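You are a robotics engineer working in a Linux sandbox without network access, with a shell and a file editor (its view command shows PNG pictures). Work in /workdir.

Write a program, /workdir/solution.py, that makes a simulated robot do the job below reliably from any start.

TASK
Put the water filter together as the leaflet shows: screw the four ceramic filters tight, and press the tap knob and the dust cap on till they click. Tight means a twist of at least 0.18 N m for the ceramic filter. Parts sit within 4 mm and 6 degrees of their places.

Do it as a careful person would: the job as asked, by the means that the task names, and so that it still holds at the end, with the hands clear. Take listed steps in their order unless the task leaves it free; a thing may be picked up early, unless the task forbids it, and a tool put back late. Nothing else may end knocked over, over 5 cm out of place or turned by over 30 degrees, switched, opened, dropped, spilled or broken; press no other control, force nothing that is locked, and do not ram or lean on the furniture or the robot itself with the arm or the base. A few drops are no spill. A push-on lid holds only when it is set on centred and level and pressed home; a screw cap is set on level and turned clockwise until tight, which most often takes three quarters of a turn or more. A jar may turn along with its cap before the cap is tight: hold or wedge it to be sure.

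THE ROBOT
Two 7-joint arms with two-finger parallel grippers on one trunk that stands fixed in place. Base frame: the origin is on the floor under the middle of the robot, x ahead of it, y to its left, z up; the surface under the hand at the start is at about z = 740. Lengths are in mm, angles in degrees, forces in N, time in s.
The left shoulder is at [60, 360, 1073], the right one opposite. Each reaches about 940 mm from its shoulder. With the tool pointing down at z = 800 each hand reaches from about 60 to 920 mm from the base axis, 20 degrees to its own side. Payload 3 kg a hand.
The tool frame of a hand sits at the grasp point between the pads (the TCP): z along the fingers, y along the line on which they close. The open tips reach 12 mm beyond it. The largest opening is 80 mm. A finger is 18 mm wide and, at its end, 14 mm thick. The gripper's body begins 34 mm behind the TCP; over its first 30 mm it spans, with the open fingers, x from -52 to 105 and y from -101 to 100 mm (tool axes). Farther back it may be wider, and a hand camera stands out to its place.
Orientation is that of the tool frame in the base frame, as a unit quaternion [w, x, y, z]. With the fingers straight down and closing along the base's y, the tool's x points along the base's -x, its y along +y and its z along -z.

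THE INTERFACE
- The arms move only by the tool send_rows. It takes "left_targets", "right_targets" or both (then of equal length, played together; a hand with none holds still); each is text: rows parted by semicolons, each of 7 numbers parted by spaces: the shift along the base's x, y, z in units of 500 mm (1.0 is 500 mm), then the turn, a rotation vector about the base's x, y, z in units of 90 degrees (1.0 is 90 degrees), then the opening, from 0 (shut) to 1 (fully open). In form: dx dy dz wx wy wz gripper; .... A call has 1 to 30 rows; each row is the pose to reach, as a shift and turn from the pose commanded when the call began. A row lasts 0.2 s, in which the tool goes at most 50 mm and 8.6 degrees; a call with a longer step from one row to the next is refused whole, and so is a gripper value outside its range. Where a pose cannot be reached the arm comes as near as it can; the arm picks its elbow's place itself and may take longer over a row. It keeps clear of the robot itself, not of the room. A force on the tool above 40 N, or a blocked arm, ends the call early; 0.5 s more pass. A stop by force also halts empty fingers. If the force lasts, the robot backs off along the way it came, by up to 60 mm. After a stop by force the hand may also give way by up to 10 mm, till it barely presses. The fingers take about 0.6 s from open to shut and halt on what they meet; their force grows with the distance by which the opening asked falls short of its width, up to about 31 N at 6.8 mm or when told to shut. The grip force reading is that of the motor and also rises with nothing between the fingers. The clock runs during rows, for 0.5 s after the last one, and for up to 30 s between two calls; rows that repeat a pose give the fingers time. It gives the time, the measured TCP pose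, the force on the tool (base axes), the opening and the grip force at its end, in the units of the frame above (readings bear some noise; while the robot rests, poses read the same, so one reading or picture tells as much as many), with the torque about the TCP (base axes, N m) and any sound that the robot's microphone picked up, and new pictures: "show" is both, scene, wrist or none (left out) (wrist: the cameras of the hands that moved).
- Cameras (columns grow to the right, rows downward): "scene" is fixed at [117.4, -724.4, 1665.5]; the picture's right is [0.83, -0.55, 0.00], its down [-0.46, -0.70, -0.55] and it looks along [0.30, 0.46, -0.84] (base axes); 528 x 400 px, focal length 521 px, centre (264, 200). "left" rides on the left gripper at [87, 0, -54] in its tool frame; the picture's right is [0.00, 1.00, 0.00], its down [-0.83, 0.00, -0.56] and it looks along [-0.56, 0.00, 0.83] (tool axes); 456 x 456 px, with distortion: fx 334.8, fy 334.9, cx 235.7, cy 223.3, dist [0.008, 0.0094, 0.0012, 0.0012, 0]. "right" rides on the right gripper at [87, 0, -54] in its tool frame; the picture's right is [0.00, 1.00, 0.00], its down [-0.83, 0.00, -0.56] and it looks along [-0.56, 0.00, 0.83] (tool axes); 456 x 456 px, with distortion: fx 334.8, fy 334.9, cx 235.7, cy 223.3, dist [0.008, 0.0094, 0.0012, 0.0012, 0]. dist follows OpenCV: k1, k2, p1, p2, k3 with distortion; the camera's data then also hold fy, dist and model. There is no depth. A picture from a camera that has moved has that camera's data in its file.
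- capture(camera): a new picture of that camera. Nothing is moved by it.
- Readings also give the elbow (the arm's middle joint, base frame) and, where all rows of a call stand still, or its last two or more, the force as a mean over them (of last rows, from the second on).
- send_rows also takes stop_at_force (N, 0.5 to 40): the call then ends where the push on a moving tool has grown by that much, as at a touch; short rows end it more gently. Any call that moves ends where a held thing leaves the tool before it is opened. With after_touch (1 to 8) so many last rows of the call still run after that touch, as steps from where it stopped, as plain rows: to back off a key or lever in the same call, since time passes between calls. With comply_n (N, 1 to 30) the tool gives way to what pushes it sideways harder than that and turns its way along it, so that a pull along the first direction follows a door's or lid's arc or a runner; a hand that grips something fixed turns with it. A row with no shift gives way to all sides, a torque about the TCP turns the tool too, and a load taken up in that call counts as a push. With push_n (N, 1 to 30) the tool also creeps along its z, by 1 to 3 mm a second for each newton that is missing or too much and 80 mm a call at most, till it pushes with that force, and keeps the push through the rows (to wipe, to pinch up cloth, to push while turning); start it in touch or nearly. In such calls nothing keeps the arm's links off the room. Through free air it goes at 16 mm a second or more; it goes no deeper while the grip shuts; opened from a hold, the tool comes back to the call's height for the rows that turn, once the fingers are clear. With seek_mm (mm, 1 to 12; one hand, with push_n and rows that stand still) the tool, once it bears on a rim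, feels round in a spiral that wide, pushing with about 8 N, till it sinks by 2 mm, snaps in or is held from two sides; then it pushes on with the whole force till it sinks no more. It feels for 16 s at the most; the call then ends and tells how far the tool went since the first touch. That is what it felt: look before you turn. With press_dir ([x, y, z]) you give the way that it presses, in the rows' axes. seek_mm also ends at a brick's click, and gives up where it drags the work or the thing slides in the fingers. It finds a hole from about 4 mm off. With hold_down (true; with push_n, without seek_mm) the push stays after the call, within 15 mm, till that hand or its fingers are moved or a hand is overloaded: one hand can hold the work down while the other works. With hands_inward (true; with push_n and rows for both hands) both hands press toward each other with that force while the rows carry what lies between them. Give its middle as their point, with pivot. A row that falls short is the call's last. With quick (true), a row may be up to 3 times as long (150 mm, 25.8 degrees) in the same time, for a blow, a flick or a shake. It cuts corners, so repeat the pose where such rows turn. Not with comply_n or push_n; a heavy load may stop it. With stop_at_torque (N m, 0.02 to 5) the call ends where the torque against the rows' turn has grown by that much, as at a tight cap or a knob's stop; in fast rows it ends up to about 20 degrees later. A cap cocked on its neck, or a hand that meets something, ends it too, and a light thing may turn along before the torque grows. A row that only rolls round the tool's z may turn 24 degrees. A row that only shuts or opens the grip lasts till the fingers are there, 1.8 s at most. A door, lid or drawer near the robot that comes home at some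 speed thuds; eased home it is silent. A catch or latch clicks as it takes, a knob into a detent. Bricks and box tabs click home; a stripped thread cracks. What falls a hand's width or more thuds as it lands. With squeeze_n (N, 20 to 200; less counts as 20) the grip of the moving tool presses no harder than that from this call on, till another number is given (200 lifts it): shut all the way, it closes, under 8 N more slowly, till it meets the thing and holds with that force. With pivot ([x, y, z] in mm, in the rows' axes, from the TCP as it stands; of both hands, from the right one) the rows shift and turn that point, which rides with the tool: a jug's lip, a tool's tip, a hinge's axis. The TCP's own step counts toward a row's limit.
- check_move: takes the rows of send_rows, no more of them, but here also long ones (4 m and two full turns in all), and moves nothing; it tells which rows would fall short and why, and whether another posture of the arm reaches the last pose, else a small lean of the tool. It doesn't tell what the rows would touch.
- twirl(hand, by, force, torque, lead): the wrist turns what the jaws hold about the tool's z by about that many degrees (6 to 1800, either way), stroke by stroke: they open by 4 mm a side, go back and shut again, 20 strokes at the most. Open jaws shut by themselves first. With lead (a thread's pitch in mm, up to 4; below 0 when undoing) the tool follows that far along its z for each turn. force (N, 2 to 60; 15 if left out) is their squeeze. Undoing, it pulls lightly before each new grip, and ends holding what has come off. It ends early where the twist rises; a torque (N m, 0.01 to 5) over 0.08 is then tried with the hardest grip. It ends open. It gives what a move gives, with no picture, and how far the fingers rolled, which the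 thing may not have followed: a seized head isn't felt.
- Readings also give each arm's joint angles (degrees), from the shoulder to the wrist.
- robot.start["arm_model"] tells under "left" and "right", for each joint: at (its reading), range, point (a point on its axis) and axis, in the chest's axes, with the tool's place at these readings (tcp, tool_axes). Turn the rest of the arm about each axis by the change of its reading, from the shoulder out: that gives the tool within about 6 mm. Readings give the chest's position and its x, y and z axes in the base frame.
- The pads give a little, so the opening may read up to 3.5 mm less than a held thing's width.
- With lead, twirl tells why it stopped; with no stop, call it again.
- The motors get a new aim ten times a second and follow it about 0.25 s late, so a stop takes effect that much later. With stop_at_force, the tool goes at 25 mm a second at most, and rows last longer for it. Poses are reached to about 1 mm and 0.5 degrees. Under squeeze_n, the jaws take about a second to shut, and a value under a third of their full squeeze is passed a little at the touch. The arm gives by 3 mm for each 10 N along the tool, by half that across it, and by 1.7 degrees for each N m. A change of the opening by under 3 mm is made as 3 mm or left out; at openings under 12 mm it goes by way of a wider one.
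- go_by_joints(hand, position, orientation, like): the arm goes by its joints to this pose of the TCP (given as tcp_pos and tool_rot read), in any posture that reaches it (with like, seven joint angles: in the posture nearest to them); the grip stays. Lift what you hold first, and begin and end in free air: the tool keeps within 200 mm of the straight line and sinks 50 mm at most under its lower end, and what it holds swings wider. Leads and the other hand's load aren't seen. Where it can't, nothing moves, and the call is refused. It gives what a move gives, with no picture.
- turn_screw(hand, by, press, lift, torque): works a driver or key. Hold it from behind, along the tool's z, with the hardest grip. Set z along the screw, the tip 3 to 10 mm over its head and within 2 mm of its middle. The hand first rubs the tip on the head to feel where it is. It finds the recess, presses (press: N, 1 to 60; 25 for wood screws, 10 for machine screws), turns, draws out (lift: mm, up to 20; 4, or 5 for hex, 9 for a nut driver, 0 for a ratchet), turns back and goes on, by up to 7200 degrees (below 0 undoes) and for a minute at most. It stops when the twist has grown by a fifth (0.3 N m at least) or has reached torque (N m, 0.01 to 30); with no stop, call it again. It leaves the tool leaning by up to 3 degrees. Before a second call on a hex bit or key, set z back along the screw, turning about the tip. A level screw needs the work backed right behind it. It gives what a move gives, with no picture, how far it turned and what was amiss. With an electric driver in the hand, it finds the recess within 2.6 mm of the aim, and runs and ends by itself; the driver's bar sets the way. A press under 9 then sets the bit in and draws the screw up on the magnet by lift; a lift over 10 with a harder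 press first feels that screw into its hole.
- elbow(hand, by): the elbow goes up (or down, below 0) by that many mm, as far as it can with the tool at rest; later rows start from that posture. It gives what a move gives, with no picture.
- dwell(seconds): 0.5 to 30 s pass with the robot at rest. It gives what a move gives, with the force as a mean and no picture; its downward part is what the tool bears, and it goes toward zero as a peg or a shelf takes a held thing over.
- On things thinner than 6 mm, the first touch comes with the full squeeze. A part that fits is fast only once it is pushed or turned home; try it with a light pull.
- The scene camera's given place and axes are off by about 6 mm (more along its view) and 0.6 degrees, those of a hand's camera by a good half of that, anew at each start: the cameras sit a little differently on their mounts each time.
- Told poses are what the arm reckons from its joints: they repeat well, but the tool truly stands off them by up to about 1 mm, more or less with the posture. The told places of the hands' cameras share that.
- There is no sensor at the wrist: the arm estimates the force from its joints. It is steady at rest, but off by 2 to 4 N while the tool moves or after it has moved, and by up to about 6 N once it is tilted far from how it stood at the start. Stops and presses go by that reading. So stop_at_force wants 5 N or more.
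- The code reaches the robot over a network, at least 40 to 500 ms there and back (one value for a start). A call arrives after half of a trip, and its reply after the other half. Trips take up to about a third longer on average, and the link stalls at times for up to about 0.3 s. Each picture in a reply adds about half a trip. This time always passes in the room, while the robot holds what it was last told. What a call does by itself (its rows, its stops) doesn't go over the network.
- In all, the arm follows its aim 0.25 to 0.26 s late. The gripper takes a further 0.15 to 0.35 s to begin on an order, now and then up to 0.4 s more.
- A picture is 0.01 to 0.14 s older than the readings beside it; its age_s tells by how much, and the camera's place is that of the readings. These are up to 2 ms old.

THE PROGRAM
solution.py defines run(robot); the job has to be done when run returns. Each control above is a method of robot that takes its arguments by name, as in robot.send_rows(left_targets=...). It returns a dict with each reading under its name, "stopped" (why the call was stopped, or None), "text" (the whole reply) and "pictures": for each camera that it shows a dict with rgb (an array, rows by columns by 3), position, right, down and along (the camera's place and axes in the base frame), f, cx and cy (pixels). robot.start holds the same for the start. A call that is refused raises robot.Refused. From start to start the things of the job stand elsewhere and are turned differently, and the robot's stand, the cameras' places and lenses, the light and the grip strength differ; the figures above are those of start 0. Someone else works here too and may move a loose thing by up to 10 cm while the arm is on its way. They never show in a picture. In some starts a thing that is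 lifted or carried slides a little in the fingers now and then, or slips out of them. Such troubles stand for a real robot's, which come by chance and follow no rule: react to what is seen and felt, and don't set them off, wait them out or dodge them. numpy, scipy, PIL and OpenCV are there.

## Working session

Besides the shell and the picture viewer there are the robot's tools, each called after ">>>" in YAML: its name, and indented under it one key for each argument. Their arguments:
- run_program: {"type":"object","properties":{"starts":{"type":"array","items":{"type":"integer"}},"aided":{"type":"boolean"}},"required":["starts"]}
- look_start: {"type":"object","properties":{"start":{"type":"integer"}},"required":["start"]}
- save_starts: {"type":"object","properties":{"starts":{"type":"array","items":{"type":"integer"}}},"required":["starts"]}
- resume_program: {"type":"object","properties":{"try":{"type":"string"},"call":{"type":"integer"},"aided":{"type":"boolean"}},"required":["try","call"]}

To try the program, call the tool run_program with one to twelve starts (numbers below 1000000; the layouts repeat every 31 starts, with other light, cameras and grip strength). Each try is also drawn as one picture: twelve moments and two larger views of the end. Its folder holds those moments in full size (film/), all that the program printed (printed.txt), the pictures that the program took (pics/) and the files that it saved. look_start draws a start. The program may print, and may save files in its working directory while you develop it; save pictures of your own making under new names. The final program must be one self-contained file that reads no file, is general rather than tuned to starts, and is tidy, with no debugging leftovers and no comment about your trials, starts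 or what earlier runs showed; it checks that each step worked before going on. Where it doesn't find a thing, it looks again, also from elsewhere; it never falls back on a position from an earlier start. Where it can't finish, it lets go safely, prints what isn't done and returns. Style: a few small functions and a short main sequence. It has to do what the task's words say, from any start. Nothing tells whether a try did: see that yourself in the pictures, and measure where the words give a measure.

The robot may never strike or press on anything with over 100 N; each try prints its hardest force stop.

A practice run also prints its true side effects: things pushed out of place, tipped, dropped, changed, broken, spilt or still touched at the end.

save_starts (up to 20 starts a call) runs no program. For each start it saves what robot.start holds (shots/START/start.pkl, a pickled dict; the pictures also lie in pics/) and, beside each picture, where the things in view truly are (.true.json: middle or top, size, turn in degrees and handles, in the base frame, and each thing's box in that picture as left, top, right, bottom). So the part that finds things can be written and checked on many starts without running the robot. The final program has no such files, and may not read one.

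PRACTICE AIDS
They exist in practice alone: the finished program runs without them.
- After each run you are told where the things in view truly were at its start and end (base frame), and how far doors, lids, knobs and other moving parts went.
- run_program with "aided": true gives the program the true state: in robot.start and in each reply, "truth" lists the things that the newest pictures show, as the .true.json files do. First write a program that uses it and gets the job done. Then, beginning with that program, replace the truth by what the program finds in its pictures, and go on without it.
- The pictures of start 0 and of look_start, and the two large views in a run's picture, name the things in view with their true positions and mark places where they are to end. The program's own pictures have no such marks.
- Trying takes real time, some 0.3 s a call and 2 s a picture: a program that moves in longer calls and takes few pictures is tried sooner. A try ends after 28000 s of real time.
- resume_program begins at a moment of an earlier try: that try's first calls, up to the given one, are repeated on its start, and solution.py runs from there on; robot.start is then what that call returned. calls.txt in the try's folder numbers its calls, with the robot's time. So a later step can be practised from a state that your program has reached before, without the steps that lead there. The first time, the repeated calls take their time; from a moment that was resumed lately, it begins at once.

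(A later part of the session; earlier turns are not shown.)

>>> resume_program:
  try: "044_start318"
  call: 86
  aided: true

```text
start 318: the program crashed; ended at 172 s after 1 calls; force stops 0; side effects: wf knob is still touched; picture: runs/046_start318/film.png
truly, at the start (base frame, mm): steel filter tank middle [481.0, 0.0, 819.0], turned 177.0 degrees; black cartridge middle [383.0, -174.0, 789.0], turned -157.0 degrees; beige cartridge middle [263.0, -4.0, 789.0], turned -130.0 degrees; blue filter plate middle [518.0, 210.0, 769.0], turned -90.0 degrees; red rubber washer middle [613.0, 86.0, 752.0], turned 90.0 degrees; red rubber washer middle [254.0, -315.0, 753.0], turned -113.0 degrees; red rubber washer middle [345.0, -252.0, 753.0], turned -4.0 degrees; red rubber washer middle [486.0, -289.0, 753.0], turned 12.0 degrees; clear upper tank middle [548.0, 415.0, 798.0], turned -114.0 degrees; blue filter lid middle [342.0, 310.0, 762.0], turned -90.0 degrees; white filler cup middle [374.0, 187.0, 762.0], turned 176.0 degrees; red tap knob middle [264.0, -94.0, 762.0], turned -21.0 degrees; ceramic filter middle [381.0, -317.0, 767.0], turned -81.0 degrees; ceramic filter middle [417.0, -443.0, 767.0], turned 5.0 degrees; ceramic filter middle [426.0, -234.0, 768.0], turned 177.0 degrees; ceramic filter middle [304.0, -376.0, 768.0], turned 97.0 degrees
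truly, at the end (base frame, mm): steel filter tank middle [482.0, 0.0, 819.0], turned 177.0 degrees; black cartridge middle [384.0, -174.0, 789.0], turned -157.0 degrees; beige cartridge middle [264.0, -4.0, 789.0], turned -130.0 degrees; blue filter plate middle [519.0, 210.0, 769.0], turned -90.0 degrees; red rubber washer middle [256.0, -315.0, 753.0], turned -113.0 degrees; red rubber washer middle [346.0, -252.0, 753.0], turned -4.0 degrees; red rubber washer middle [488.0, -289.0, 753.0], turned 12.0 degrees; clear upper tank middle [548.0, 415.0, 798.0], turned -113.0 degrees; blue filter lid middle [343.0, 310.0, 762.0], turned -90.0 degrees; white filler cup middle [375.0, 187.0, 762.0], turned 176.0 degrees; yellow felt plug middle [338.0, 521.0, 757.0], turned -77.0 degrees; red tap knob middle [488.0, 84.0, 850.0], turned 37.0 degrees; ceramic filter middle [383.0, -317.0, 768.0], turned -81.0 degrees; ceramic filter middle [419.0, -443.0, 767.0], turned 5.0 degrees; ceramic filter middle [427.0, -234.0, 768.0], turned 177.0 degrees; ceramic filter middle [306.0, -377.0, 768.0], turned 97.0 degrees
[485.6, 78.5, 860.7] [-0.448, -0.479, 0.687, -0.314] 24.8 [-1.1, 0.1, 6.6] stopped in row 10 (left hand): the force on the tool changed by as much as was asked; the commanded pose now lies on the row's line, as far along as the tool got []
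[('steel filter tank', [482.0, 0.0, 819.0], 0, 177.0), ('red tap knob', [488.0, 84.0, 850.0], 6, 37.0)]
Traceback (most recent call last):
  File "solution.py", line 6, in run
    raise KeyError("probe only")
KeyError: 'probe only'
```

>>> resume_program:
  try: "044_start318"
  call: 103
  aided: true

```text
start 318: the program crashed; ended at 201 s after 1 calls; force stops 1, the hardest at 42 N; side effects: none; picture: runs/047_start318/film.png
truly, at the start (base frame, mm): steel filter tank middle [481.0, 0.0, 819.0], turned 177.0 degrees; black cartridge middle [383.0, -174.0, 789.0], turned -157.0 degrees; beige cartridge middle [263.0, -4.0, 789.0], turned -130.0 degrees; blue filter plate middle [518.0, 210.0, 769.0], turned -90.0 degrees; red rubber washer middle [613.0, 86.0, 752.0], turned 90.0 degrees; red rubber washer middle [254.0, -315.0, 753.0], turned -113.0 degrees; red rubber washer middle [345.0, -252.0, 753.0], turned -4.0 degrees; red rubber washer middle [486.0, -289.0, 753.0], turned 12.0 degrees; clear upper tank middle [548.0, 415.0, 798.0], turned -114.0 degrees; blue filter lid middle [342.0, 310.0, 762.0], turned -90.0 degrees; white filler cup middle [374.0, 187.0, 762.0], turned 176.0 degrees; red tap knob middle [264.0, -94.0, 762.0], turned -21.0 degrees; ceramic filter middle [381.0, -317.0, 767.0], turned -81.0 degrees; ceramic filter middle [417.0, -443.0, 767.0], turned 5.0 degrees; ceramic filter middle [426.0, -234.0, 768.0], turned 177.0 degrees; ceramic filter middle [304.0, -376.0, 768.0], turned 97.0 degrees
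truly, at the end (base frame, mm): steel filter tank middle [477.0, -7.0, 819.0], turned -179.0 degrees; black cartridge middle [384.0, -174.0, 789.0], turned -157.0 degrees; beige cartridge middle [264.0, -5.0, 789.0], turned -130.0 degrees; blue filter plate middle [519.0, 210.0, 769.0], turned -90.0 degrees; red rubber washer middle [614.0, 87.0, 752.0], turned 90.0 degrees; red rubber washer middle [256.0, -316.0, 753.0], turned -113.0 degrees; red rubber washer middle [346.0, -252.0, 753.0], turned -4.0 degrees; red rubber washer middle [487.0, -289.0, 753.0], turned 12.0 degrees; clear upper tank middle [548.0, 415.0, 798.0], turned -113.0 degrees; blue filter lid middle [343.0, 309.0, 762.0], turned -90.0 degrees; white filler cup middle [375.0, 187.0, 762.0], turned 176.0 degrees; yellow felt plug middle [338.0, 521.0, 757.0], turned -77.0 degrees; red tap knob middle [475.0, 73.0, 832.0], turned 31.0 degrees; ceramic filter middle [383.0, -317.0, 768.0], turned -81.0 degrees; ceramic filter middle [419.0, -443.0, 767.0], turned 5.0 degrees; ceramic filter middle [427.0, -234.0, 768.0], turned 177.0 degrees
[491.4, 90.1, 866.2] [-0.453, -0.476, 0.684, -0.317] 0.0 [-0.8, 0.9, 4.4] None []
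[('steel filter tank', [477.0, -7.0, 819.0], 0, -179.0), ('red tap knob', [475.0, 73.0, 832.0], 0, 31.0)]
Traceback (most recent call last):
  File "solution.py", line 6, in run
    raise KeyError("probe only")
KeyError: 'probe only'
```

```bash
cd /workdir && cp tmp/final_044.py solution.py; grep -h -B6 "heard: snap" runs/03[679]*/log.txt | grep -E " down |snap|base tank" | cut -c1-210 | head -60
```

```text
 163 down [ 0.8  0.6 16.3 -0.1  0.   0.2] -0.5
 163 down [ 0.8  1.3 17.2  0.2 -0.2 -0.1] -2.1
 163 down [-0.2  1.   0.6  0.  -0.4 -0.1] 4.9
 164   call 228 send_rows {'stop_at_force': 26} | stopped in row 14 (right hand): the force on the tool changed by as much as was asked; the comm ['heard: snap'] [-2.5, 2.8, 2.6] [439.4 -20.5 860. ]
 404 down [-0.   0.2  0.9  0.   0.  -0.2] 4.8
 404   call 977 send_rows {'stop_at_force': 26} | stopped in row 16 (right hand): the force on the tool changed by as much as was asked; the comm ['heard: snap'] [2.0, 2.7, 2.0] [ 541.1  -24.1 1037.8]
 116 base tank 0.5 [-2.9  3.3  0.2 -0.  -0.   3.4]
 117 down [ 0.2 -0.1  1.8  0.4 -0.   0.3] 6.4
 117   call 116 send_rows {'stop_at_force': 26} | stopped in row 13 (left hand): the force on the tool changed by as much as was asked; the comma ['heard: snap'] [3.1, -0.8, -0.9] [484.  -39.4 840.9]
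 301 down [ 0.1  0.8  1.2 -0.   0.1  0.1] 3.5
 301   call 798 send_rows {'stop_at_force': 26} |  ['heard: snap'] [-6.2, -2.2, 26.8] [ 589.5  -27.  1038.1]
  96 base tank 0.73 [ 0.   0.   0.1  0.  -0.   0. ]
  97 down [-0.1 -0.   1.7 -0.2  0.2  0.1] 3.7
  97   call 82 send_rows {'stop_at_force': 26} | stopped in row 11 (left hand): the force on the tool changed by as much as was asked; the comma ['heard: snap'] [-0.6, -0.2, 2.6] [381.3 123.9 841.8]
 322 down [ 0.5 -0.2  1.6  0.  -0.   0.4] 6.0
 322   call 859 send_rows {'stop_at_force': 26} |  ['heard: snap'] [-6.3, 0.9, 29.3] [ 489.4  126.8 1037.4]
  98 base tank 0.59 [-0.1  0.  -0.  -0.   0.   0.1]
  99 down [-0.5 -0.   2.5  0.3 -0.3  0.4] 1.3
  99   call 86 send_rows {'stop_at_force': 26} | stopped in row 13 (right hand): the force on the tool changed by as much as was asked; the comm ['heard: snap'] [1.6, 4.7, -0.1] [486.2  25.  841.2]
 299 down [-0.  -0.1  1.1  0.1 -0.  -0.1] 4.3
 299   call 806 send_rows {'stop_at_force': 26} |  ['heard: snap'] [-5.3, -1.9, 25.4] [ 592.1   22.2 1037.9]
  85 base tank 0.63 [-0.1  0.1  0.1 -0.  -0.   0.1]
  85 down [ 0.2 -0.3  1.3  0.   0.1  0.2] 2.8
  85   call 83 send_rows {'stop_at_force': 26} | stopped in row 10 (left hand): the force on the tool changed by as much as was asked; the comma ['heard: snap'] [0.6, -0.7, 1.5] [385.3  64.5 845.1]
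 289 down [-0.   0.7  1.4 -0.   0.1  0.2] 5.0
 289   call 766 send_rows {'stop_at_force': 26} | stopped in row 16 (right hand): the force on the tool changed by as much as was asked; the comm ['heard: snap'] [0.1, 1.0, 2.2] [ 492.3   73.7 1036.4]
 108 base tank 0.63 [ 0.1 -0.1 -0.2  0.   0.   0. ]
 109 down [ 0.3  0.1  2.1  0.1 -0.2  0.1] 7.3
 109   call 88 send_rows {'stop_at_force': 26} | stopped in row 12 (right hand): the force on the tool changed by as much as was asked; the comm ['heard: snap'] [-0.7, -1.2, 4.0] [588.7  21.7 842.3]
 322 down [-0.4  0.4  1.1  0.3 -0.2  0.3] 5.5
 322   call 837 send_rows {'stop_at_force': 26} |  ['heard: snap'] [-1.8, -2.7, 26.6] [ 693.3   21.4 1037.4]
 119 base tank 0.54 [-0.1  0.  -0.  -0.  -0.  -0. ]
 120 down [ 1.3 -0.1  2.3  0.3 -0.   0.2] 2.7
 120   call 108 send_rows {'stop_at_force': 26} | stopped in row 14 (right hand): the force on the tool changed by as much as was asked; the comm ['heard: snap'] [1.1, 1.3, 1.2] [391.2  70.8 841.2]
 380 down [ 0.5 -0.1 -0.   0.1  0.2 -0.3] 3.8
 380   call 823 send_rows {'stop_at_force': 26} |  ['heard: snap'] [-3.6, -5.7, 27.2] [ 488.4   76.7 1037. ]
 110 base tank 0.57 [-0.1  0.   0.1 -0.  -0.   0.1]
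 111 down [-0.   0.2  2.6 -0.1 -0.1 -0.2] 0.0
 111   call 84 send_rows {'stop_at_force': 26} | stopped in row 11 (right hand): the force on the tool changed by as much as was asked; the comm ['heard: snap'] [0.1, 2.6, -1.3] [438.4  21.6 841.6]
 366 down [-0.4  0.2  0.7  0.1  0.1  0.1] 4.3
 366   call 803 send_rows {'stop_at_force': 26} |  ['heard: snap'] [-3.7, -3.5, 26.4] [ 541.5   18.4 1037. ]
 123 base tank 0.65 [ 0.1  0.1 -0.1  0.   0.   0. ]
 124 down [ 0.5  0.4  1.4  0.1 -0.2 -0.1] 3.4
 124   call 85 send_rows {'stop_at_force': 26} | stopped in row 12 (right hand): the force on the tool changed by as much as was asked; the comm ['heard: snap'] [-0.7, 0.0, -2.9] [489.7 121.2 842.2]
 392 down [-0.1 -0.1  1.2  0.2  0.1  0.2] 5.7
 392   call 815 send_rows {'stop_at_force': 26} |  ['heard: snap'] [-2.2, -1.7, 27.4] [ 594.3  122.4 1037.6]
 124 base tank 0.52 [-0.1  0.1  0.1 -0.   0.   0.2]
 125 down [0.1 0.6 2.9 0.2 0.  0.2] 0.7
 125   call 84 send_rows {'stop_at_force': 26} | stopped in row 12 (right hand): the force on the tool changed by as much as was asked; the comm ['heard: snap'] [-1.3, 1.2, -1.1] [385.   22.8 838.8]
 365 down [-0.  -0.4  1.2  0.1  0.1 -0.1] 5.1
 365   call 783 send_rows {'stop_at_force': 26} | stopped in row 16 (right hand): the force on the tool changed by as much as was asked; the comm ['heard: snap'] [0.3, -1.2, 1.3] [ 495.    21.9 1035.9]
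 158 base tank 0.61 [ 0.  -0.  -0.   0.  -0.  -0.1]
 159 down [ 0.  -0.   2.8  0.   0.  -0.2] 2.4
 160   call 137 send_rows {'stop_at_force': 26} | stopped in row 13 (right hand): the force on the tool changed by as much as was asked; the comm ['heard: snap'] [2.5, -3.0, 6.3] [435.  -25.1 859.5]
 118 base tank 0.65 [ 0.4  0.  -0.3 -0.   0.   0. ]
 119 down [-0.1 -0.4  2.3 -0.2 -0.2 -0. ] 3.9
 119   call 82 send_rows {'stop_at_force': 26} | stopped in row 11 (left hand): the force on the tool changed by as much as was asked; the comma ['heard: snap'] [-0.2, 4.9, 2.9] [380.8 123.8 841.5]
 381 down [ 0.5 -0.2  1.3 -0.1 -0.2 -0.4] 5.5
 381   call 862 send_rows {'stop_at_force': 26} | stopped in row 15 (left hand): the force on the tool changed by as much as was asked; the comma ['heard: snap'] [-0.7, -1.3, 1.5] [ 489.3  128.5 1038.3]
 192 base tank 0.39 [-6.9  3.4  0.6 -0.  -0.   5.8]
```

```bash
cd /workdir; cat src/i_steps.py
```

```text
# ---------------------------------------------------------------- the steps

SQUEEZED = {"washer": 26.8, "plug": 21}  # the openings to ask for with the soft parts
HIDING = ("knob", "plate", "lid")  # these hide their seat from the hand that holds them; the knob alone leaves the stack in view
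PROUD = {"knob": 3, "cap": 5, "filter": 6}  # how far these stand out till they are pressed or screwed home
PITCH = 2
FEELERS = [np.zeros(3)] * 2 + [radius * turn(Z, yaw) @ X for radius, step in ((1.5, 60), (3, 40)) for yaw in range(0, 360, step)]


def check_grasp(arm, view):
    """Measures how the held part sits between the fingers. Most likely it has at most slid down a little."""
    part, downward = arm.held, arm.tool @ pose(rotation=turn(Y, heading(-arm.tool[2, [2, 0]])))
    squash = inverse(arm.grasp) @ np.diag([1, (arm.opening + 0.8) / arm.width if part.kind in SQUEEZED else 1, 1, 1]) @ arm.grasp
    seen = Part(part.kind, arm.tool @ arm.grasp @ squash)
    score = refine(seen, [view], arm.scene.things(), downward, seen.T, [0.3, 0.5, 2, 0.3, 0.3, 0.3], [2, 0.7, 6, 2, 10, 1], 8, 0.2)
    log("grasp", part.kind, score, difference(arm.grasp, inverse(arm.tool) @ seen.T @ inverse(squash)).round(1), "opening", arm.opening)
    if score < 0.15 or not arm.gripping:
        raise Trouble(f"the {part.kind} is not in the hand as it should be")
    part.T = seen.T @ inverse(squash)
    arm.grasp, view.covers = inverse(arm.tool) @ part.T, [Part(part.kind, part.T)]


def locate(arm, base, views):
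    if not arm.scene.locate(base, views) or agreement(base, views[-1:], arm.scene.things(base)) < 0.13:
        raise Trouble(f"the {base.kind} is not where it was")


def two_views(arm):
    """A view from here and one from farther back."""
    near = arm.view()
    arm.slide(backed(arm.tool, 45))
    return [near, arm.view()]


def preview(plan, seat):
    """Locates the seat with the empty hand, from where it is going to hover. Gives these views."""
    arm = plan.arm
    put = put_plan(arm, plan.part, plan.grip, plan.width, seat)
    if not (put and put.final):
        return []
    arm.grip(80)
    arm.travel(pose(put.hover * Z) @ put.target @ plan.grip, put.q)
    locate(arm, named(arm.scene, seat.base), views := two_views(arm))
    return views


def shut(plan):
    """Shuts the fingers till they stay on the part; a soft one may give way at first."""
    for _ in range(3):
        if not all(plan.arm.grip(SQUEEZED.get(plan.part.kind, 0))["stopped"] for _ in range(3)) and plan.arm.gripping:
            return
        plan.arm.grip(plan.opening)
    raise Trouble(f"the fingers did not get hold of the {plan.part.kind}")


def take(plan):
    """Grips the part, looking at it again on the way."""
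    arm, part, views = plan.arm, plan.part, []
    arm.grip(plan.opening)
    arm.travel(backed(part.T @ plan.grip, plan.look), plan.q)
    for distance in (30, 0):
        views.append(arm.view())
        before = part.T
        score = arm.scene.settle(part, views, snap=False)
        log("look", part.kind, score, grade(part, views[-1:], arm.scene.things(part)), difference(before, part.T).round(1))
        if score < (0.35 if distance else 0.25) or grade(part, views[-1:], arm.scene.things(part)) < 0.17:
            raise Trouble(f"the {part.kind} is not where it was")
        goal = backed(part.T @ plan.grip, distance)
        arm.land(goal, 10)
        if np.linalg.norm(difference(arm.tool, goal)[:3]) > (3 if abs(part.axis[2]) > 0.6 else 8):
            raise Trouble(f"the hand did not get to the {part.kind}")
    miss = carry(inverse(arm.tool), goal[:3, 3]) * (1, 0, 1)
    shut(plan)
    log("gripped", arm.opening, plan.width, miss.round(1))
    arm.scene.loose.remove(part)
    arm.held, arm.grasp, arm.width, arm.source = part, pose(miss) @ inverse(plan.grip), plan.width, (arm.tool, arm.q)


def release(arm):
    """Opens the fingers a little and draws them back."""
    arm.held = None
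    arm.ease()
    arm.grip(min(max(arm.opening, arm.width) + 9, 80))
    arm.slide(backed(arm.tool, 45), 10, stop_at_force=20)


def set_down(arm, put):
    """Sets the held part on the mat."""
    part = arm.held
    arm.travel(arm.carrying(put.target, put.hover), put.q)
    with contextlib.suppress(Trouble):
        check_grasp(arm, arm.view())
    arm.land(arm.carrying(put.target, -2), 8)
    log("down", difference(put.target, part.T).round(1))
    release(arm)
    part.T, part.detours = put.target, part.detours + 1
    arm.scene.loose.append(part)


def lower(arm, target, deep):
    """Lowers the held part to less than deep above the target, feeling round for the way in where it meets a rim."""
    end = 0.5 if arm.held.kind == "washer" else -1.5  # the fingertips reach almost as low as a washer
    for shift in FEELERS:
        aim = pose(shift) @ target
        arm.slide(arm.carrying(aim, arm.held.T[2, 3] - aim[2, 3]))
        arm.slide(arm.carrying(aim, end), 2, stop_at_force=10)
        log("down", difference(target, arm.held.T).round(1), arm.push)
        if arm.held.T[2, 3] - target[2, 3] < deep:
            return
        arm.slide(moved(arm.tool, 4 * Z))
    raise Trouble(f"the {arm.held.kind} does not go into its seat")


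def press(arm, forces=(26,)):
    """Presses down, with one force after the other, till there is a click."""
    for force in forces:
        if not arm.clicked:
            arm.slide(moved(arm.tool, -15 * Z), 1, stop_at_force=force)
            arm.ease()
    return arm.clicked


def poke(arm, part):
    """Presses on the middle of the part's top with the lowest edge of the shut fingers till it clicks."""
    top = carry(part.T, part.shape.height * Z)
    edge = arm.tool[:3, :3] @ [np.clip(-90 * arm.tool[2, 0], -8, 8), 0, 12]
    arm.grip(0)
    for height in (20, 2):
        arm.slide(pose(top + height * Z - edge, arm.tool[:3, :3]), 10, stop_at_force=10)
    press(arm, (26, 32, 38))
    arm.slide(moved(arm.tool, 20 * Z))
    return arm.clicked


def regrip(arm, position):
    """Opens the fingers, turns them back as far as the wrist allows and shuts them at that position."""
    arm.ease()
    arm.grip(max(38, arm.opening + 9))
    arm.slide(pose(position, arm.tool[:3, :3]))
    arm.roll(-np.clip(SWEEP - arm.leeway, 1, 270), 22)
    arm.grip(0)


def screw(arm, place):
    """Screws the held filter tight, stroke by stroke. The push keeps the plate and the tank from turning along."""
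    proud = np.clip(arm.held.T[2, 3] - place[2, 3], 0, PROUD["filter"])
    arm.held, middle, snug = None, arm.tool[:2, 3], False
    for stroke in range(24):
        if not stroke or arm.leeway < 30 or arm.opening > 28:
            regrip(arm, [*middle, place[2, 3] + 78.5 + max(proud, 0)])
        if not 22 < arm.opening < 28:
            return False
        start, (sweep, step, twist) = heading(arm.tool[:, 0]), (28, 1.5, 0.35) if snug else (np.clip(arm.leeway, 10, SWEEP), 9, 0.26)
        arm.rows(np.zeros((4, 6)), push_n=14)
        stopped = arm.roll(sweep, step, push_n=14, stop_at_torque=twist)["stopped"]
        proud -= PITCH * ((start - heading(arm.tool[:, 0]) + 30) % 360 - 30) / 360
        log("stroke", proud, arm.tool[:3, 3].round(1), arm.opening, arm.q.round())
        if snug and stopped and proud < 1.5:
            arm.rows(np.zeros((4, 6)), push_n=18)
            arm.roll(5, 1.5, push_n=18)
            return True
        snug = bool(stopped)
    return False


def sits(part, place):
    """Whether the part is in that place, if not yet fast."""
    off = part.middle - Part(part.kind, place).middle
    return np.hypot(*off[:2]) < 3.5 and abs(off[2]) < 4 + PROUD.get(part.kind, 0) and angle(part.axis, Z) < 6


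def inspect(arm, part, place):
    """Checks by sight that the part has come to rest in its place."""
    score = refine(part, two_views(arm), arm.scene.things(part), pose(part.middle), place, [1.5, 1.5, 0.3, 0.1, 0.1, 2], [3, 3, 6, 8, 8, 3])
    log("inspect", part.kind, score, difference(place, part.T).round(1))
    return score > 0.25 and sits(part, place)


def insert(arm, seat, put, views):
    """Brings the held part into its seat. Gives its pose there."""
    part, base = arm.held, named(arm.scene, seat.base)
    relative = inverse(base.T) @ put.target
    arm.travel(arm.carrying(put.target, put.hover), put.q)
    for _ in range(2):
        views.append(arm.view())
        check_grasp(arm, views[-1])
        if part.kind not in HIDING[1:]:
            locate(arm, base, views)
        arm.slide(arm.carrying(base.T @ relative, seat.entry), 10, stop_at_force=10)
    lower(arm, base.T @ relative, min(seat.entry - 6, 15) / 2 + PROUD.get(part.kind, 0) / 2)
    return base.T @ relative


def fasten(arm, place):
    """Makes the held part fast in its place, lets go of it and checks it."""
    scene, part = arm.scene, arm.held
    fast = part.kind in PROUD and (screw(arm, place) if part.kind == "filter" else press(arm))
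    release(arm)
    if not fast and (not inspect(arm, part, place) or part.kind == "filter"):
        scene.loose.append(part)
        raise Trouble(f"the {part.kind} does not sit as it should")
    if not fast and part.kind in PROUD and not poke(arm, part):
        scene.flaws.append(f"the {part.kind} did not click")
    part.T = place
    scene.stack.append(part)
    if part.kind == "filter":
        scene.locate(named(scene, "plate"), two_views(arm))


def shove(arms, parts):
    """Pushes one of the parts into the open."""
    for part, arm in sorted(itertools.product(parts, arms), key=lambda pair: -pair[1].sign * pair[0].middle[1]):
        starts, ends, costs = shoves(arm, part)
        costs, postures = arm.rate(ends, backed(starts, 70), costs)
        if np.isfinite(costs[best := costs.argmin()]):
            log("shove", part.kind, part.middle.round(), costs[best], arm.side, starts[best][:3, 3].round(), ends[best][:3, 3].round())
            arm.other.park()
            arm.grip(0)
            arm.travel(backed(starts[best], 70), postures[best])
            for goal in (starts[best], ends[best]):
                arm.slide(goal, 5, stop_at_force=12)
            return


def mount(arms, seat):
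    """Fills the seat, by way of a spot on the mat if the part has to be stood up or gripped anew.
    If the part is hemmed in, its neighbours are set aside first, or it is pushed into the open."""
    scene = arms[0].scene
    for _ in range(5):
        parts, place = [part for part in scene.loose if part.kind == seat.kind], place_of(scene, seat)
        if not parts:
            raise Trouble(f"no {seat.kind} was found")
        parts = [part for part in parts if np.linalg.norm(part.middle - Part(part.kind, place).middle) < 40] or parts
        plan = choose(arms, parts, seat) or choose(arms, blockers(arms, parts, seat), None)
        if not plan:
            shove(arms, parts)
            raise Trouble(f"the {seat.kind} could not be gripped where it was")
        arm, goal = plan.arm, seat if plan.part.kind == seat.kind else None
        arm.other.park()
        views = preview(plan, seat) if goal and seat.kind in HIDING else []
        take(plan)
        arm.clicked = False
        if goal and seat.kind != "plate" and sits(arm.held, place):
            return fasten(arm, place)
        arm.slide(moved(arm.tool, 45 * Z), 10)
        check_grasp(arm, arm.view())
        put = put_plan(arm, arm.held, inverse(arm.grasp), arm.width, goal)
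        if not put:
            raise Trouble(f"there is no place for the {arm.held.kind} as it is held")
        log("put", put.cost, put.final, put.target[:3, 3].round(), put.q.round())
        if put.final:
            return fasten(arm, insert(arm, seat, put, views))
        set_down(arm, put)
    raise Trouble(f"no grip brings the {seat.kind} to its seat")


def mismatch(arm, aims, upper, lower, shift, yaw):
    """Locates the stack by one of its upper parts. Gives how far a lower one is shifted and turned against that."""
    scene, views = arm.scene, look_round(arm, aims)
    if len(views) < len(aims):
        raise Trouble("the hand cannot look round the stack")
    locate(arm, named(scene, upper), views)
    part = named(scene, lower)
    seen = Part(lower, part.T)
    score = track(seen, views, scene.things(part), named(scene, "tank").T, shift, yaw)
    log("mismatch", lower, score, difference(part.T, seen.T).round(1))
    if score < 0.3:
        raise Trouble(f"the {lower} is not seen in its place")
    return difference(part.T, seen.T)


def skew(arm):
    """How far the tank, told by its knob, is turned against the plate."""
    tank = named(arm.scene, "tank").T
    toward = heading(-tank[:, 0]) + ASIDE[arm.scene.mishaps]
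    return mismatch(arm, [(carry(tank, (45, 0, 130)), 280, toward + aside, 66) for aside in (-70, 70)], "plate", "knob", 0, 40)[5]


def overhang(arm):
    """The level shift that would bring the cap over the middle of the tank."""
    aims = [(named(arm.scene, "plate").middle, 400, ASIDE[arm.scene.mishaps] + aside, 38) for aside in (-65, 0, 65)]
    return mismatch(arm, aims, "cup", "tank", 8, 4)[:3] * (1, 1, 0)


def square(arms):
    """Screwing turns the plate a little on the tank. Two fingers between the filters' heads turn it back."""
    arm = min(arms, key=lambda arm: arm.parked)
    plate, play = named(arm.scene, "plate"), 14.5  # the fingers turn so far before they meet the heads
    arm.grip(59)
    for _ in range(3):
        if abs(degrees := skew(arm)) < 2:
            return
        goals = spun(plate.T @ pose(97 * Z, DOWN), 90)
        goal = goals[arm.go_near(backed(goals, 40), np.zeros(4))]
        arm.slide(goal, 5, stop_at_force=10)
        arm.roll(-degrees - np.copysign(play, degrees), 1.5, stop_at_force=15)
        arm.scene.move_stack(plate, plate.T @ pose(rotation=turn(Z, degrees)))
        arm.roll(np.copysign(play, degrees), 5)
        arm.slide(backed(arm.tool, 40))
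    arm.scene.flaws += ["the plate is not square on the tank"] * int(abs(skew(arm)) > 4)


def centre(arms):
    """The play of the joints adds up towards the top. The hand takes the cap back over the middle of the tank."""
    arm, cap = arms[0], named(arms[0].scene, "cap")
    arm.grip(80)
    for _ in range(3):
        if np.linalg.norm(shift := overhang(arm)) < 1.5:
            return
        arm.go_near(spun(cap.T @ pose(60 * Z, DOWN), 30), np.zeros(12))
        locate(arm, named(arm.scene, "cup"), [arm.view()])
        arm.land(pose(carry(cap.T, 17 * Z), arm.tool[:3, :3]), 10)
        arm.grip(0)
        arm.slide(moved(arm.tool, shift), 1, stop_at_force=8)
        arm.grip(80)
        arm.slide(backed(arm.tool, 45))
    arm.scene.flaws += ["the top is not over the middle of the tank"] * int(np.linalg.norm(overhang(arm)) > 3.5)


# ---------------------------------------------------------------- getting over trouble

def let_go(arm):
    """Sets down what the hand still holds, if need be where it came from, or else draws the hand back."""
    part, arm.held = arm.held, None
    arm.grip(arm.asked)
    if not (part and arm.gripping):
        return release(arm)
    arm.held = part
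    arm.slide(moved(arm.tool, 45 * Z), 10, stop_at_force=20)
    tool, q = arm.source
    set_down(arm, put_plan(arm, part, inverse(arm.grasp), arm.width, None) or Put(0, tool @ arm.grasp, 45, q, False))


def recover(arms, seat):
    """Empties the hands and looks again: first round the place of the trouble and at the stack, then all over the table."""
    scene, place = arms[0].scene, place_of(arms[0].scene, seat)
    perched = [moved(place, seat.entry / 2 * Z, turn(Z, yaw) @ (25, 0, 0)) for yaw in range(0, 360, 60)]
    hunches = [Part(seat.kind, T) for T in [place] + perched]
    for arm in [arm for arm in arms if not arm.parked]:
        spot = scene.floor(arm.tool[None, :2, 3])[0]
        let_go(arm)
        looker = max(arms, key=lambda arm: arm.sign * spot[1])
        aims = [(spot, 330, ASIDE[scene.mishaps] + azimuth, elevation) for azimuth, elevation in ((-60, 62), (0, 82), (60, 62))]
        scene.update(look_round(looker, aims + [(scene.stack[-1].middle, 380, ASIDE[scene.mishaps], 65)]), hunches)
    doubtful = [part for part in scene.loose if part.kind == seat.kind]
    if scene.mishaps > 2 or not doubtful:
        views, scene.loose = sweep(arms), [part for part in scene.loose if part not in doubtful]
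        scene.update(views, hunches + doubtful)


def persist(arms, step, *arguments):
    """Tries a step several times."""
    scene = arms[0].scene
    for scene.mishaps in range(len(ASIDE)):
        try:
            if scene.mishaps and arguments:
                recover(arms, *arguments)
            return step(arms, *arguments)
        except Trouble as trouble:
            print("Trouble:", trouble)
            log("TROUBLE", trouble)
    raise Trouble(f"the step '{step.__name__}' kept failing")


def withdraw(arms):
    """Lets go of everything and takes the hands away."""
    for arm in sorted(arms, key=lambda arm: arm.parked):
        try:
            if arm.held or not arm.parked:
                let_go(arm)
            arm.park()
        except Trouble as trouble:
            arm.scene.flaws.append(str(trouble))


def run(robot):
    scene = Scene()
    arms = Arm(robot, "right", scene), Arm(robot, "left", scene)
    arms[0].other, arms[1].other = arms[1], arms[0]
    try:
        persist(arms, survey)
        for seat in SEATS:
            if seat.kind == "clear":
                try:
                    persist(arms, square)
                except Trouble:
                    scene.flaws.append("the plate could not be checked for being square")
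            persist(arms, mount, seat)
        persist(arms, centre)
    except Trouble as trouble:
        scene.flaws += [str(trouble)] + [f"{seat.kind} not mounted" for seat in SEATS[max(len(scene.stack) - 1, 0):]]
        withdraw(arms)
    print("Not done: " + "; ".join(scene.flaws) if scene.flaws else "The water filter is put together.")
```

```bash
cd /workdir; cat src/h_moves.py; cat mk.sh mkclean.sh; ls src tmp | head -150
```

```text
# ---------------------------------------------------------------- planning a pick and a put

# The height on a part's axis at which the fingers take it, and its width there.
FROM_TOP = {"black": (76, 18), "beige": (76, 18), "plate": (31, 13.8), "washer": (14, 29.8), "filter": (76, 25.6),
            "clear": (86, 3.1), "lid": (24.8, 54), "cup": (27, 54), "plug": (36.5, 33), "cap": (14.5, 54)}
FROM_SIDE = {"knob": (28, 25.6), "filter": (38, 37.4), "black": (38, 39.8), "beige": (38, 39.8), "plug": (22, 33),
             "cup": (23, 54), "cap": (13, 54)}
FROM_BELOW = {"knob": (5, 14.4), "cup": (8, 54), "cap": (3, 54)}
# For lying parts in tight spots: by one end, or with the fingers turned by 90 degrees, by both ends.
AWKWARD = {"knob": [(17, 34, 90)], "plug": [(17.5, 35, 90)], "filter": [(72, 25.6, 0), (12, 37.6, 0)],
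           "black": [(72, 18, 0), (12, 39.8, 0)], "beige": [(72, 18, 0), (12, 39.8, 0)]}
Plan = collections.namedtuple("Plan", "cost arm part way grip width opening look q")
Put = collections.namedtuple("Put", "cost target hover q final")

# A seat lies at an offset from an earlier part. A part hovers over it so high, and is clear of it down to the entry height.
Seat = collections.namedtuple("Seat", "kind base offset hover entry")
SEATS = [Seat("knob", "tank", (*TAP, 64), 45, 26),
         *[Seat(kind, "tank", (*SOCKETS[kind], 50), 110, 26) for kind in ("beige", "black")],
         Seat("plate", "tank", (0, 0, 133), 45, 14),
         *[Seat("washer", "plate", (*stud, 11), 55, 27) for stud in STUDS],
         *[Seat("filter", "plate", (*stud, 19), 90, 20) for stud in STUDS],
         Seat("clear", "plate", (0, 0, 11), 110, 18),
         Seat("lid", "clear", (0, 0, 91), 45, 14),
         Seat("cup", "lid", (0, 0, 13), 45, 20),
         Seat("plug", "cup", (0, 0, 4), 50, 29),
         Seat("cap", "cup", (0, 0, 27), 45, 20)]


def backed(T, distance):
    return T @ pose([0, 0, -distance])


def spun(T, step):
    """T turned about its own z in steps of so many degrees."""
    return np.array([T @ pose(rotation=turn(Z, yaw)) for yaw in range(0, 360, step)])


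def grips(part):
    """Ways to hold the part, each as (the tool's pose in the part's frame, the width between the fingers, a cost)."""
    if part.kind in FROM_TOP and part.axis[2] > 0.6 or part.kind == "washer":
        height, width = FROM_TOP[part.kind]
        sides, slants = (-73.3, 73.3) if part.kind == "clear" else (0,), (0,) if part.kind == "filter" else (0, -12, 12, -24, 24, -36, 36)
        return [(backed(pose([0, y, height - 9], turn(Y, slant) @ DOWN), 9 + back), width, back + abs(slant) / 8)
                for y in sides for slant in slants for back in (0, 2)]
    if part.kind in FROM_BELOW and part.axis[2] < -0.6:
        height, width = FROM_BELOW[part.kind]
        return [(backed(pose([0, 0, height], turn(Y, slant) @ DOWN), back), width, back / 4 + abs(slant) / 50)
                for slant in (-145, -135, -125, 125, 135, 145) for back in (0, 4)]
    if part.kind in FROM_SIDE:
        height, width = FROM_SIDE[part.kind]
        ways = [(height, width, 0, slant, back, 0) for slant in (-72, -64, -56, 42, 48, 56, 64, 72, 90) for back in (0, 4, 7)]
        ways += [(*hold, slant, 2, 4) for hold in [(height, width, 0), *AWKWARD.get(part.kind, [])]
                 for slant in ((-90, 90) if hold[2] else (-116, -90, -64, 64, 90, 116))]
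        return [(backed(pose([0, 0, height], turn(Y, slant) @ DOWN @ turn(Z, spin)), back), width, back / 4 + cost)
                for height, width, spin, slant, back, cost in ways]
    return []


def hand_costs(arm, goals, opening, part=None, way=(0, 15, 40, 70)):
    """How crowded the open hand is at these tool poses and on its way there along its fingers."""
    balls = np.concatenate([placed(backed(goals, distance), hand_spheres(opening)) for distance in way], axis=1)
    scene, finger = arm.scene, np.tile(np.arange(balls.shape[1] // len(way)) < 2 * len(FINGER), len(way))
    sure = gaps(balls, scene.ground + scene.stack + [part] * bool(part))
    unsure = gaps(balls, [thing for thing in scene.loose + scene.fixtures if thing is not part] + arm.columns)
    return (crowding(sure[:, finger].min(1), -1, 2.5) / 2 + crowding(unsure[:, finger].min(1), 0.5, 10)
            + crowding(np.minimum(sure, unsure)[:, ~finger].min(1), 3, 20))


def pick_plans(arm, part):
    """For each way to hold the part, the best plan for this arm to take it; the cheapest first."""
    plans, best = [], {}
    rolls = range(0, 360, 15) if abs(part.axis[2]) > 0.6 else (0, 180, -12, 12, 168, 192, -24, 24, 156, 204)
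    turns = np.array([pose(rotation=turn(Z, heading(part.T[2, :2]) + roll)) for roll in rolls])
    for way, (grip, width, cost) in enumerate(grips(part)):
        goals, openings = part.T @ turns @ grip, np.minimum(width + np.array([22, 14, 8]), 80)
        costs = np.array([hand_costs(arm, goals, opening, part) + extra for opening, extra in zip(openings, (0, 0.5, 2.5))])
        costs += cost + 12 * goals[:, 2, 1] ** 2
        plans += [Plan(total + extra, arm, part, way, tool, width, opening, look, None) for look, extra in ((90, 0), (45, 3))
                  for total, tool, opening in zip(costs.min(0), turns @ grip, openings[costs.argmin(0)]) if np.isfinite(total)]
    if plans:
        costs, postures = arm.rate(np.array([part.T @ plan.grip for plan in plans]), np.array([backed(part.T @ plan.grip, plan.look) for plan in plans]),
                                   np.array([plan.cost for plan in plans]), 1 + 8 * (part.detours + arm.scene.mishaps > 0))
        for i in np.argsort(costs)[:np.isfinite(costs).sum()]:
            best.setdefault(plans[i].way, plans[i]._replace(cost=costs[i], q=postures[i]))
    return list(best.values())


def named(scene, kind):
    return next(part for part in scene.stack if part.kind == kind)


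def place_of(scene, seat):
    return named(scene, seat.base).T @ pose(seat.offset)


def free_spots(arm, part):
    """Points on the mat with room for the part around them, each with a cost. Every second time that a part
    is set down, it is rather handed over to the other arm."""
    scene, places, spots = arm.scene, np.insert(grid(20).reshape(-1, 2), 2, MAT, axis=1), []
    wanted = 520, arm.sign * (-130 if part.detours % 2 else 230)
    room = gaps(np.insert(places + 5 * Z, 3, part.shape.radius, axis=1), scene.things(part))
    inside = (scene.mat.half[:2] - np.abs(carry(inverse(scene.mat.T), places)[:, :2])).min(1) > part.shape.radius + 25
    costs = np.where(inside, crowding(room, 15, 90) + np.linalg.norm(places[:, :2] - wanted, axis=1) / 150, np.inf)
    while len(spots) < 5 and np.isfinite(costs.min()):
        spots.append((places[costs.argmin()], costs.min()))
        costs[np.linalg.norm(places - spots[-1][0], axis=1) < 70] = np.inf
    return spots


def destinations(arm, part, grip, seat):
    """Groups of poses that a part held like this could be given: the seat, standing on the mat, or lying on it.
    Each group is (poses, their costs, the height to hover at, whether this is the seat)."""
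    if seat and (part.kind != "filter" or angle(grip[:3, 2], -Z) < 8):
        yield spun(place_of(arm.scene, seat), 90 if part.kind == "plate" else 15), 0, seat.hover, True
    spots, lying = free_spots(arm, part), turn(Y, 90) @ turn(Z, -heading(grip[:3, 2]))
    for rotation, detour, possible in ((np.eye(3), 8 * (part.axis[2] > 0.6), part.kind != "knob"), (lying, 14, part.kind in FROM_SIDE)):
        if possible and spots:
            poses = [resting(part.kind, turn(Z, yaw) @ rotation, place) for place, _ in spots for yaw in range(0, 360, 30)]
            yield np.array(poses), np.repeat([cost + detour * (1 + part.detours) for _, cost in spots], 12), 50, False


def put_plan(arm, part, grip, width, seat, limit=np.inf):
    """The best place for a part that is held like this, if there is one that costs less than the limit."""
    best = Put(limit, None, None, None, False)
    for targets, costs, hover, final in destinations(arm, part, grip, seat):
        if np.min(costs) + 1 < best.cost:
            goals, opening = targets @ grip, width + 9
            if final and part.kind == "washer":  # the opening fingers must not wedge between the plate's rim and its peg
                opening += 10
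            room = hand_costs(arm, pose(1.5 * Z) @ goals, opening)
            if part is arm.held:  # the fingers may reach below it, and then let go of it a little higher
                room = np.minimum(room, hand_costs(arm, pose(4.5 * Z) @ goals, opening) + 5)
            costs = costs + np.maximum(room, hand_costs(arm, pose(hover / 2 * Z) @ goals, width, way=(0,)))
            costs, postures = arm.rate(goals, pose(hover * Z) @ goals, np.where(costs < best.cost, costs, np.inf))
            if costs.min() < best.cost:
                best = Put(costs.min(), targets[costs.argmin()], hover, postures[costs.argmin()], final)
    return best if best.hover else None


def choose(arms, parts, seat):
    """The plan, if any, to pick one of the parts and bring it nearer to the seat, or just away, at the least cost."""
    least, best = np.inf, None
    for part, arm in sorted(itertools.product(parts, arms), key=lambda pair: -pair[1].sign * pair[0].middle[1] - 2000 * (pair[0].axis[2] > 0.6)):
        for plan in pick_plans(arm, part):
            if plan.cost + 2 < least and (put := put_plan(arm, part, plan.grip, plan.width, seat, least - plan.cost)):
                least, best = plan.cost + put.cost, plan
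        if least < 8 and not arm.scene.mishaps:
            break
    if best: log("plan", best.part.kind, best.part.middle.round(), least, best.cost, best.arm.side, angle(best.grip[:3, 2], -Z), best.q.round())
    return best


def blockers(arms, parts, seat):
    """The loose parts that are in the way of the best grip on one of these."""
    scene = arms[0].scene
    loose, scene.loose = scene.loose, parts
    plan, scene.loose = choose(arms, parts, seat), loose
    if not plan:
        return []
    balls = placed(np.array([backed(plan.part.T @ plan.grip, distance) for distance in (0, 30, 70)]), hand_spheres(plan.opening))
    return [part for part in loose if part is not plan.part and gaps(balls, [part]).min() < 5]


def shoves(arm, part):
    """Ways to push the part into the open with the shut fingers, a lying one only lengthwise: the tool's poses
    at the start and at the end, and the costs."""
    scene, skin, ways = arm.scene, carry(part.T, part.shape.skin), []
    hands = [turn(Z, yaw) @ turn(Y, slant) @ DOWN for yaw in range(0, 360, 15) for slant in range(-45, 46, 15)]
    for yaw in range(0, 360, 45) if abs(part.axis[2]) > 0.6 else heading(part.axis) + np.array([0, 180]):
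        ahead = turn(Z, yaw) @ X
        behind = part.middle + ahead * (((skin - part.middle) @ ahead).min() - 22)
        tip = np.r_[behind[:2], skin[:, 2].min() + min(np.ptp(skin[:, 2]) / 2 + 2, 16)]
        starts = np.array([backed(pose(tip, hand), 9) for hand in hands])
        costs = hand_costs(arm, starts, 0, part)
        scene.loose.remove(part)
        for distance in range(25, 126, 25):
            ends, room = pose(distance * ahead) @ starts, gaps(np.insert(skin + distance * ahead, 3, 0, axis=1), scene.stack + scene.fixtures).min()
            costs = np.maximum(costs, hand_costs(arm, ends, 0, way=(0,)) + crowding(room, -3, 5))
            astray = max(scene.mat.distance(part.middle + distance * ahead - 20 * Z), 0)
            ways.append((starts, ends, costs + crowding(room, 5, 60) + astray / 3 + 1500 / distance))
        scene.loose.append(part)
    return map(np.concatenate, zip(*ways))
#!/bin/sh
cd /workdir && cat src/[a-z]_*.py tmp/dev_head2.py tmp/dev_main.py "$@" > solution.py
#!/bin/sh
cd /workdir && cat src/[a-z]_*.py | grep -v -E '^\s*(if best: )?log\(|^\s*before = part\.T$' > solution.py && python -m py_compile solution.py && ! grep -n '[^.]\blog(' solution.py
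src:
a_head.py
b_parts.py
c_vision.py
d_arm.py
e_scene.py
f_hand.py
g_survey.py
h_moves.py
i_steps.py

tmp:
a.png
b.png
ba.py
bak_031
bak_035
bak_038
bak_041
base0.py
cache2_67ec44d3.pkl
cache3_0e477ab0.pkl
cache3_10ad8b41.pkl
cache3_19ad6b3f.pkl
cache3_2e889531.pkl
cache3_2fffce9f.pkl
cache3_330e150f.pkl
cache3_346ab1d2.pkl
cache3_3bcc8cda.pkl
cache3_498bf0cf.pkl
cache3_4b3d85de.pkl
cache3_534ebbcd.pkl
cache3_57db9968.pkl
cache3_5f87f414.pkl
cache3_61d58556.pkl
cache3_6b9af050.pkl
cache3_6cb8e960.pkl
cache3_787f77e3.pkl
cache3_7effbd60.pkl
cache3_80226042.pkl
cache3_88947c9a.pkl
cache3_8c8e86ad.pkl
cache3_8f211cf9.pkl
cache3_90c60124.pkl
cache3_98bc9077.pkl
cache3_a007883f.pkl
cache3_aa655a28.pkl
cache3_ad760650.pkl
cache3_ae4cc2c7.pkl
cache3_b2cd88b3.pkl
cache3_b3417184.pkl
cache3_c5ccb7a6.pkl
cache3_cd7cb571.pkl
cache3_d98d7f7a.pkl
cache3_e33e460a.pkl
cache3_ea458460.pkl
cache3_eb338bed.pkl
cache3_ed9f4285.pkl
cache3_ef54ba5e.pkl
cache3_f0351ee7.pkl
cache3_fac59d96.pkl
cache3_fc6707b0.pkl
cache_67ec44d3.pkl
crop.py
dev_head.py
dev_head2.py
dev_main.py
dev_survey.py
devlib.py
droptest.py
e1.py
e2.py
ed.py
exp1.py
exp2.py
exp3.py
exp4.py
exp5.py
final_041.py
final_044.py
fliptest.py
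geo.py
griptest.py
h.py
kin0.py
lg.sh
mem.pid
mem.txt
mkstate.py
mock.py
mock1.txt
mocksol.py
mocktest.py
mont.py
mv.py
o1.txt
o2.txt
pads.pkl
probe.py
prof
rect.py
resume.txt
scenes0.png
scenes12.png
scenes24.png
shape0.py
sheet.py
show.py
slips.py
src_016
sum.py
survey.pkl
survey.py
surveys.txt
sv.py
t1.py
t10.py
t11.py
t12.py
t13.py
t14.py
t15.py
t16.py
t2.py
t20.py
t21.py
t22.py
t23.py
t24.py
t25.py
t26.py
t27.py
t28.py
t29.py
t3.py
t30.py
t31.py
t32.py
t33.py
t34.py
t4.py
t5.py
t6.py
t7.py
t8.py
t9.py
tr.py
u1.py
u10.py
u2.py
```

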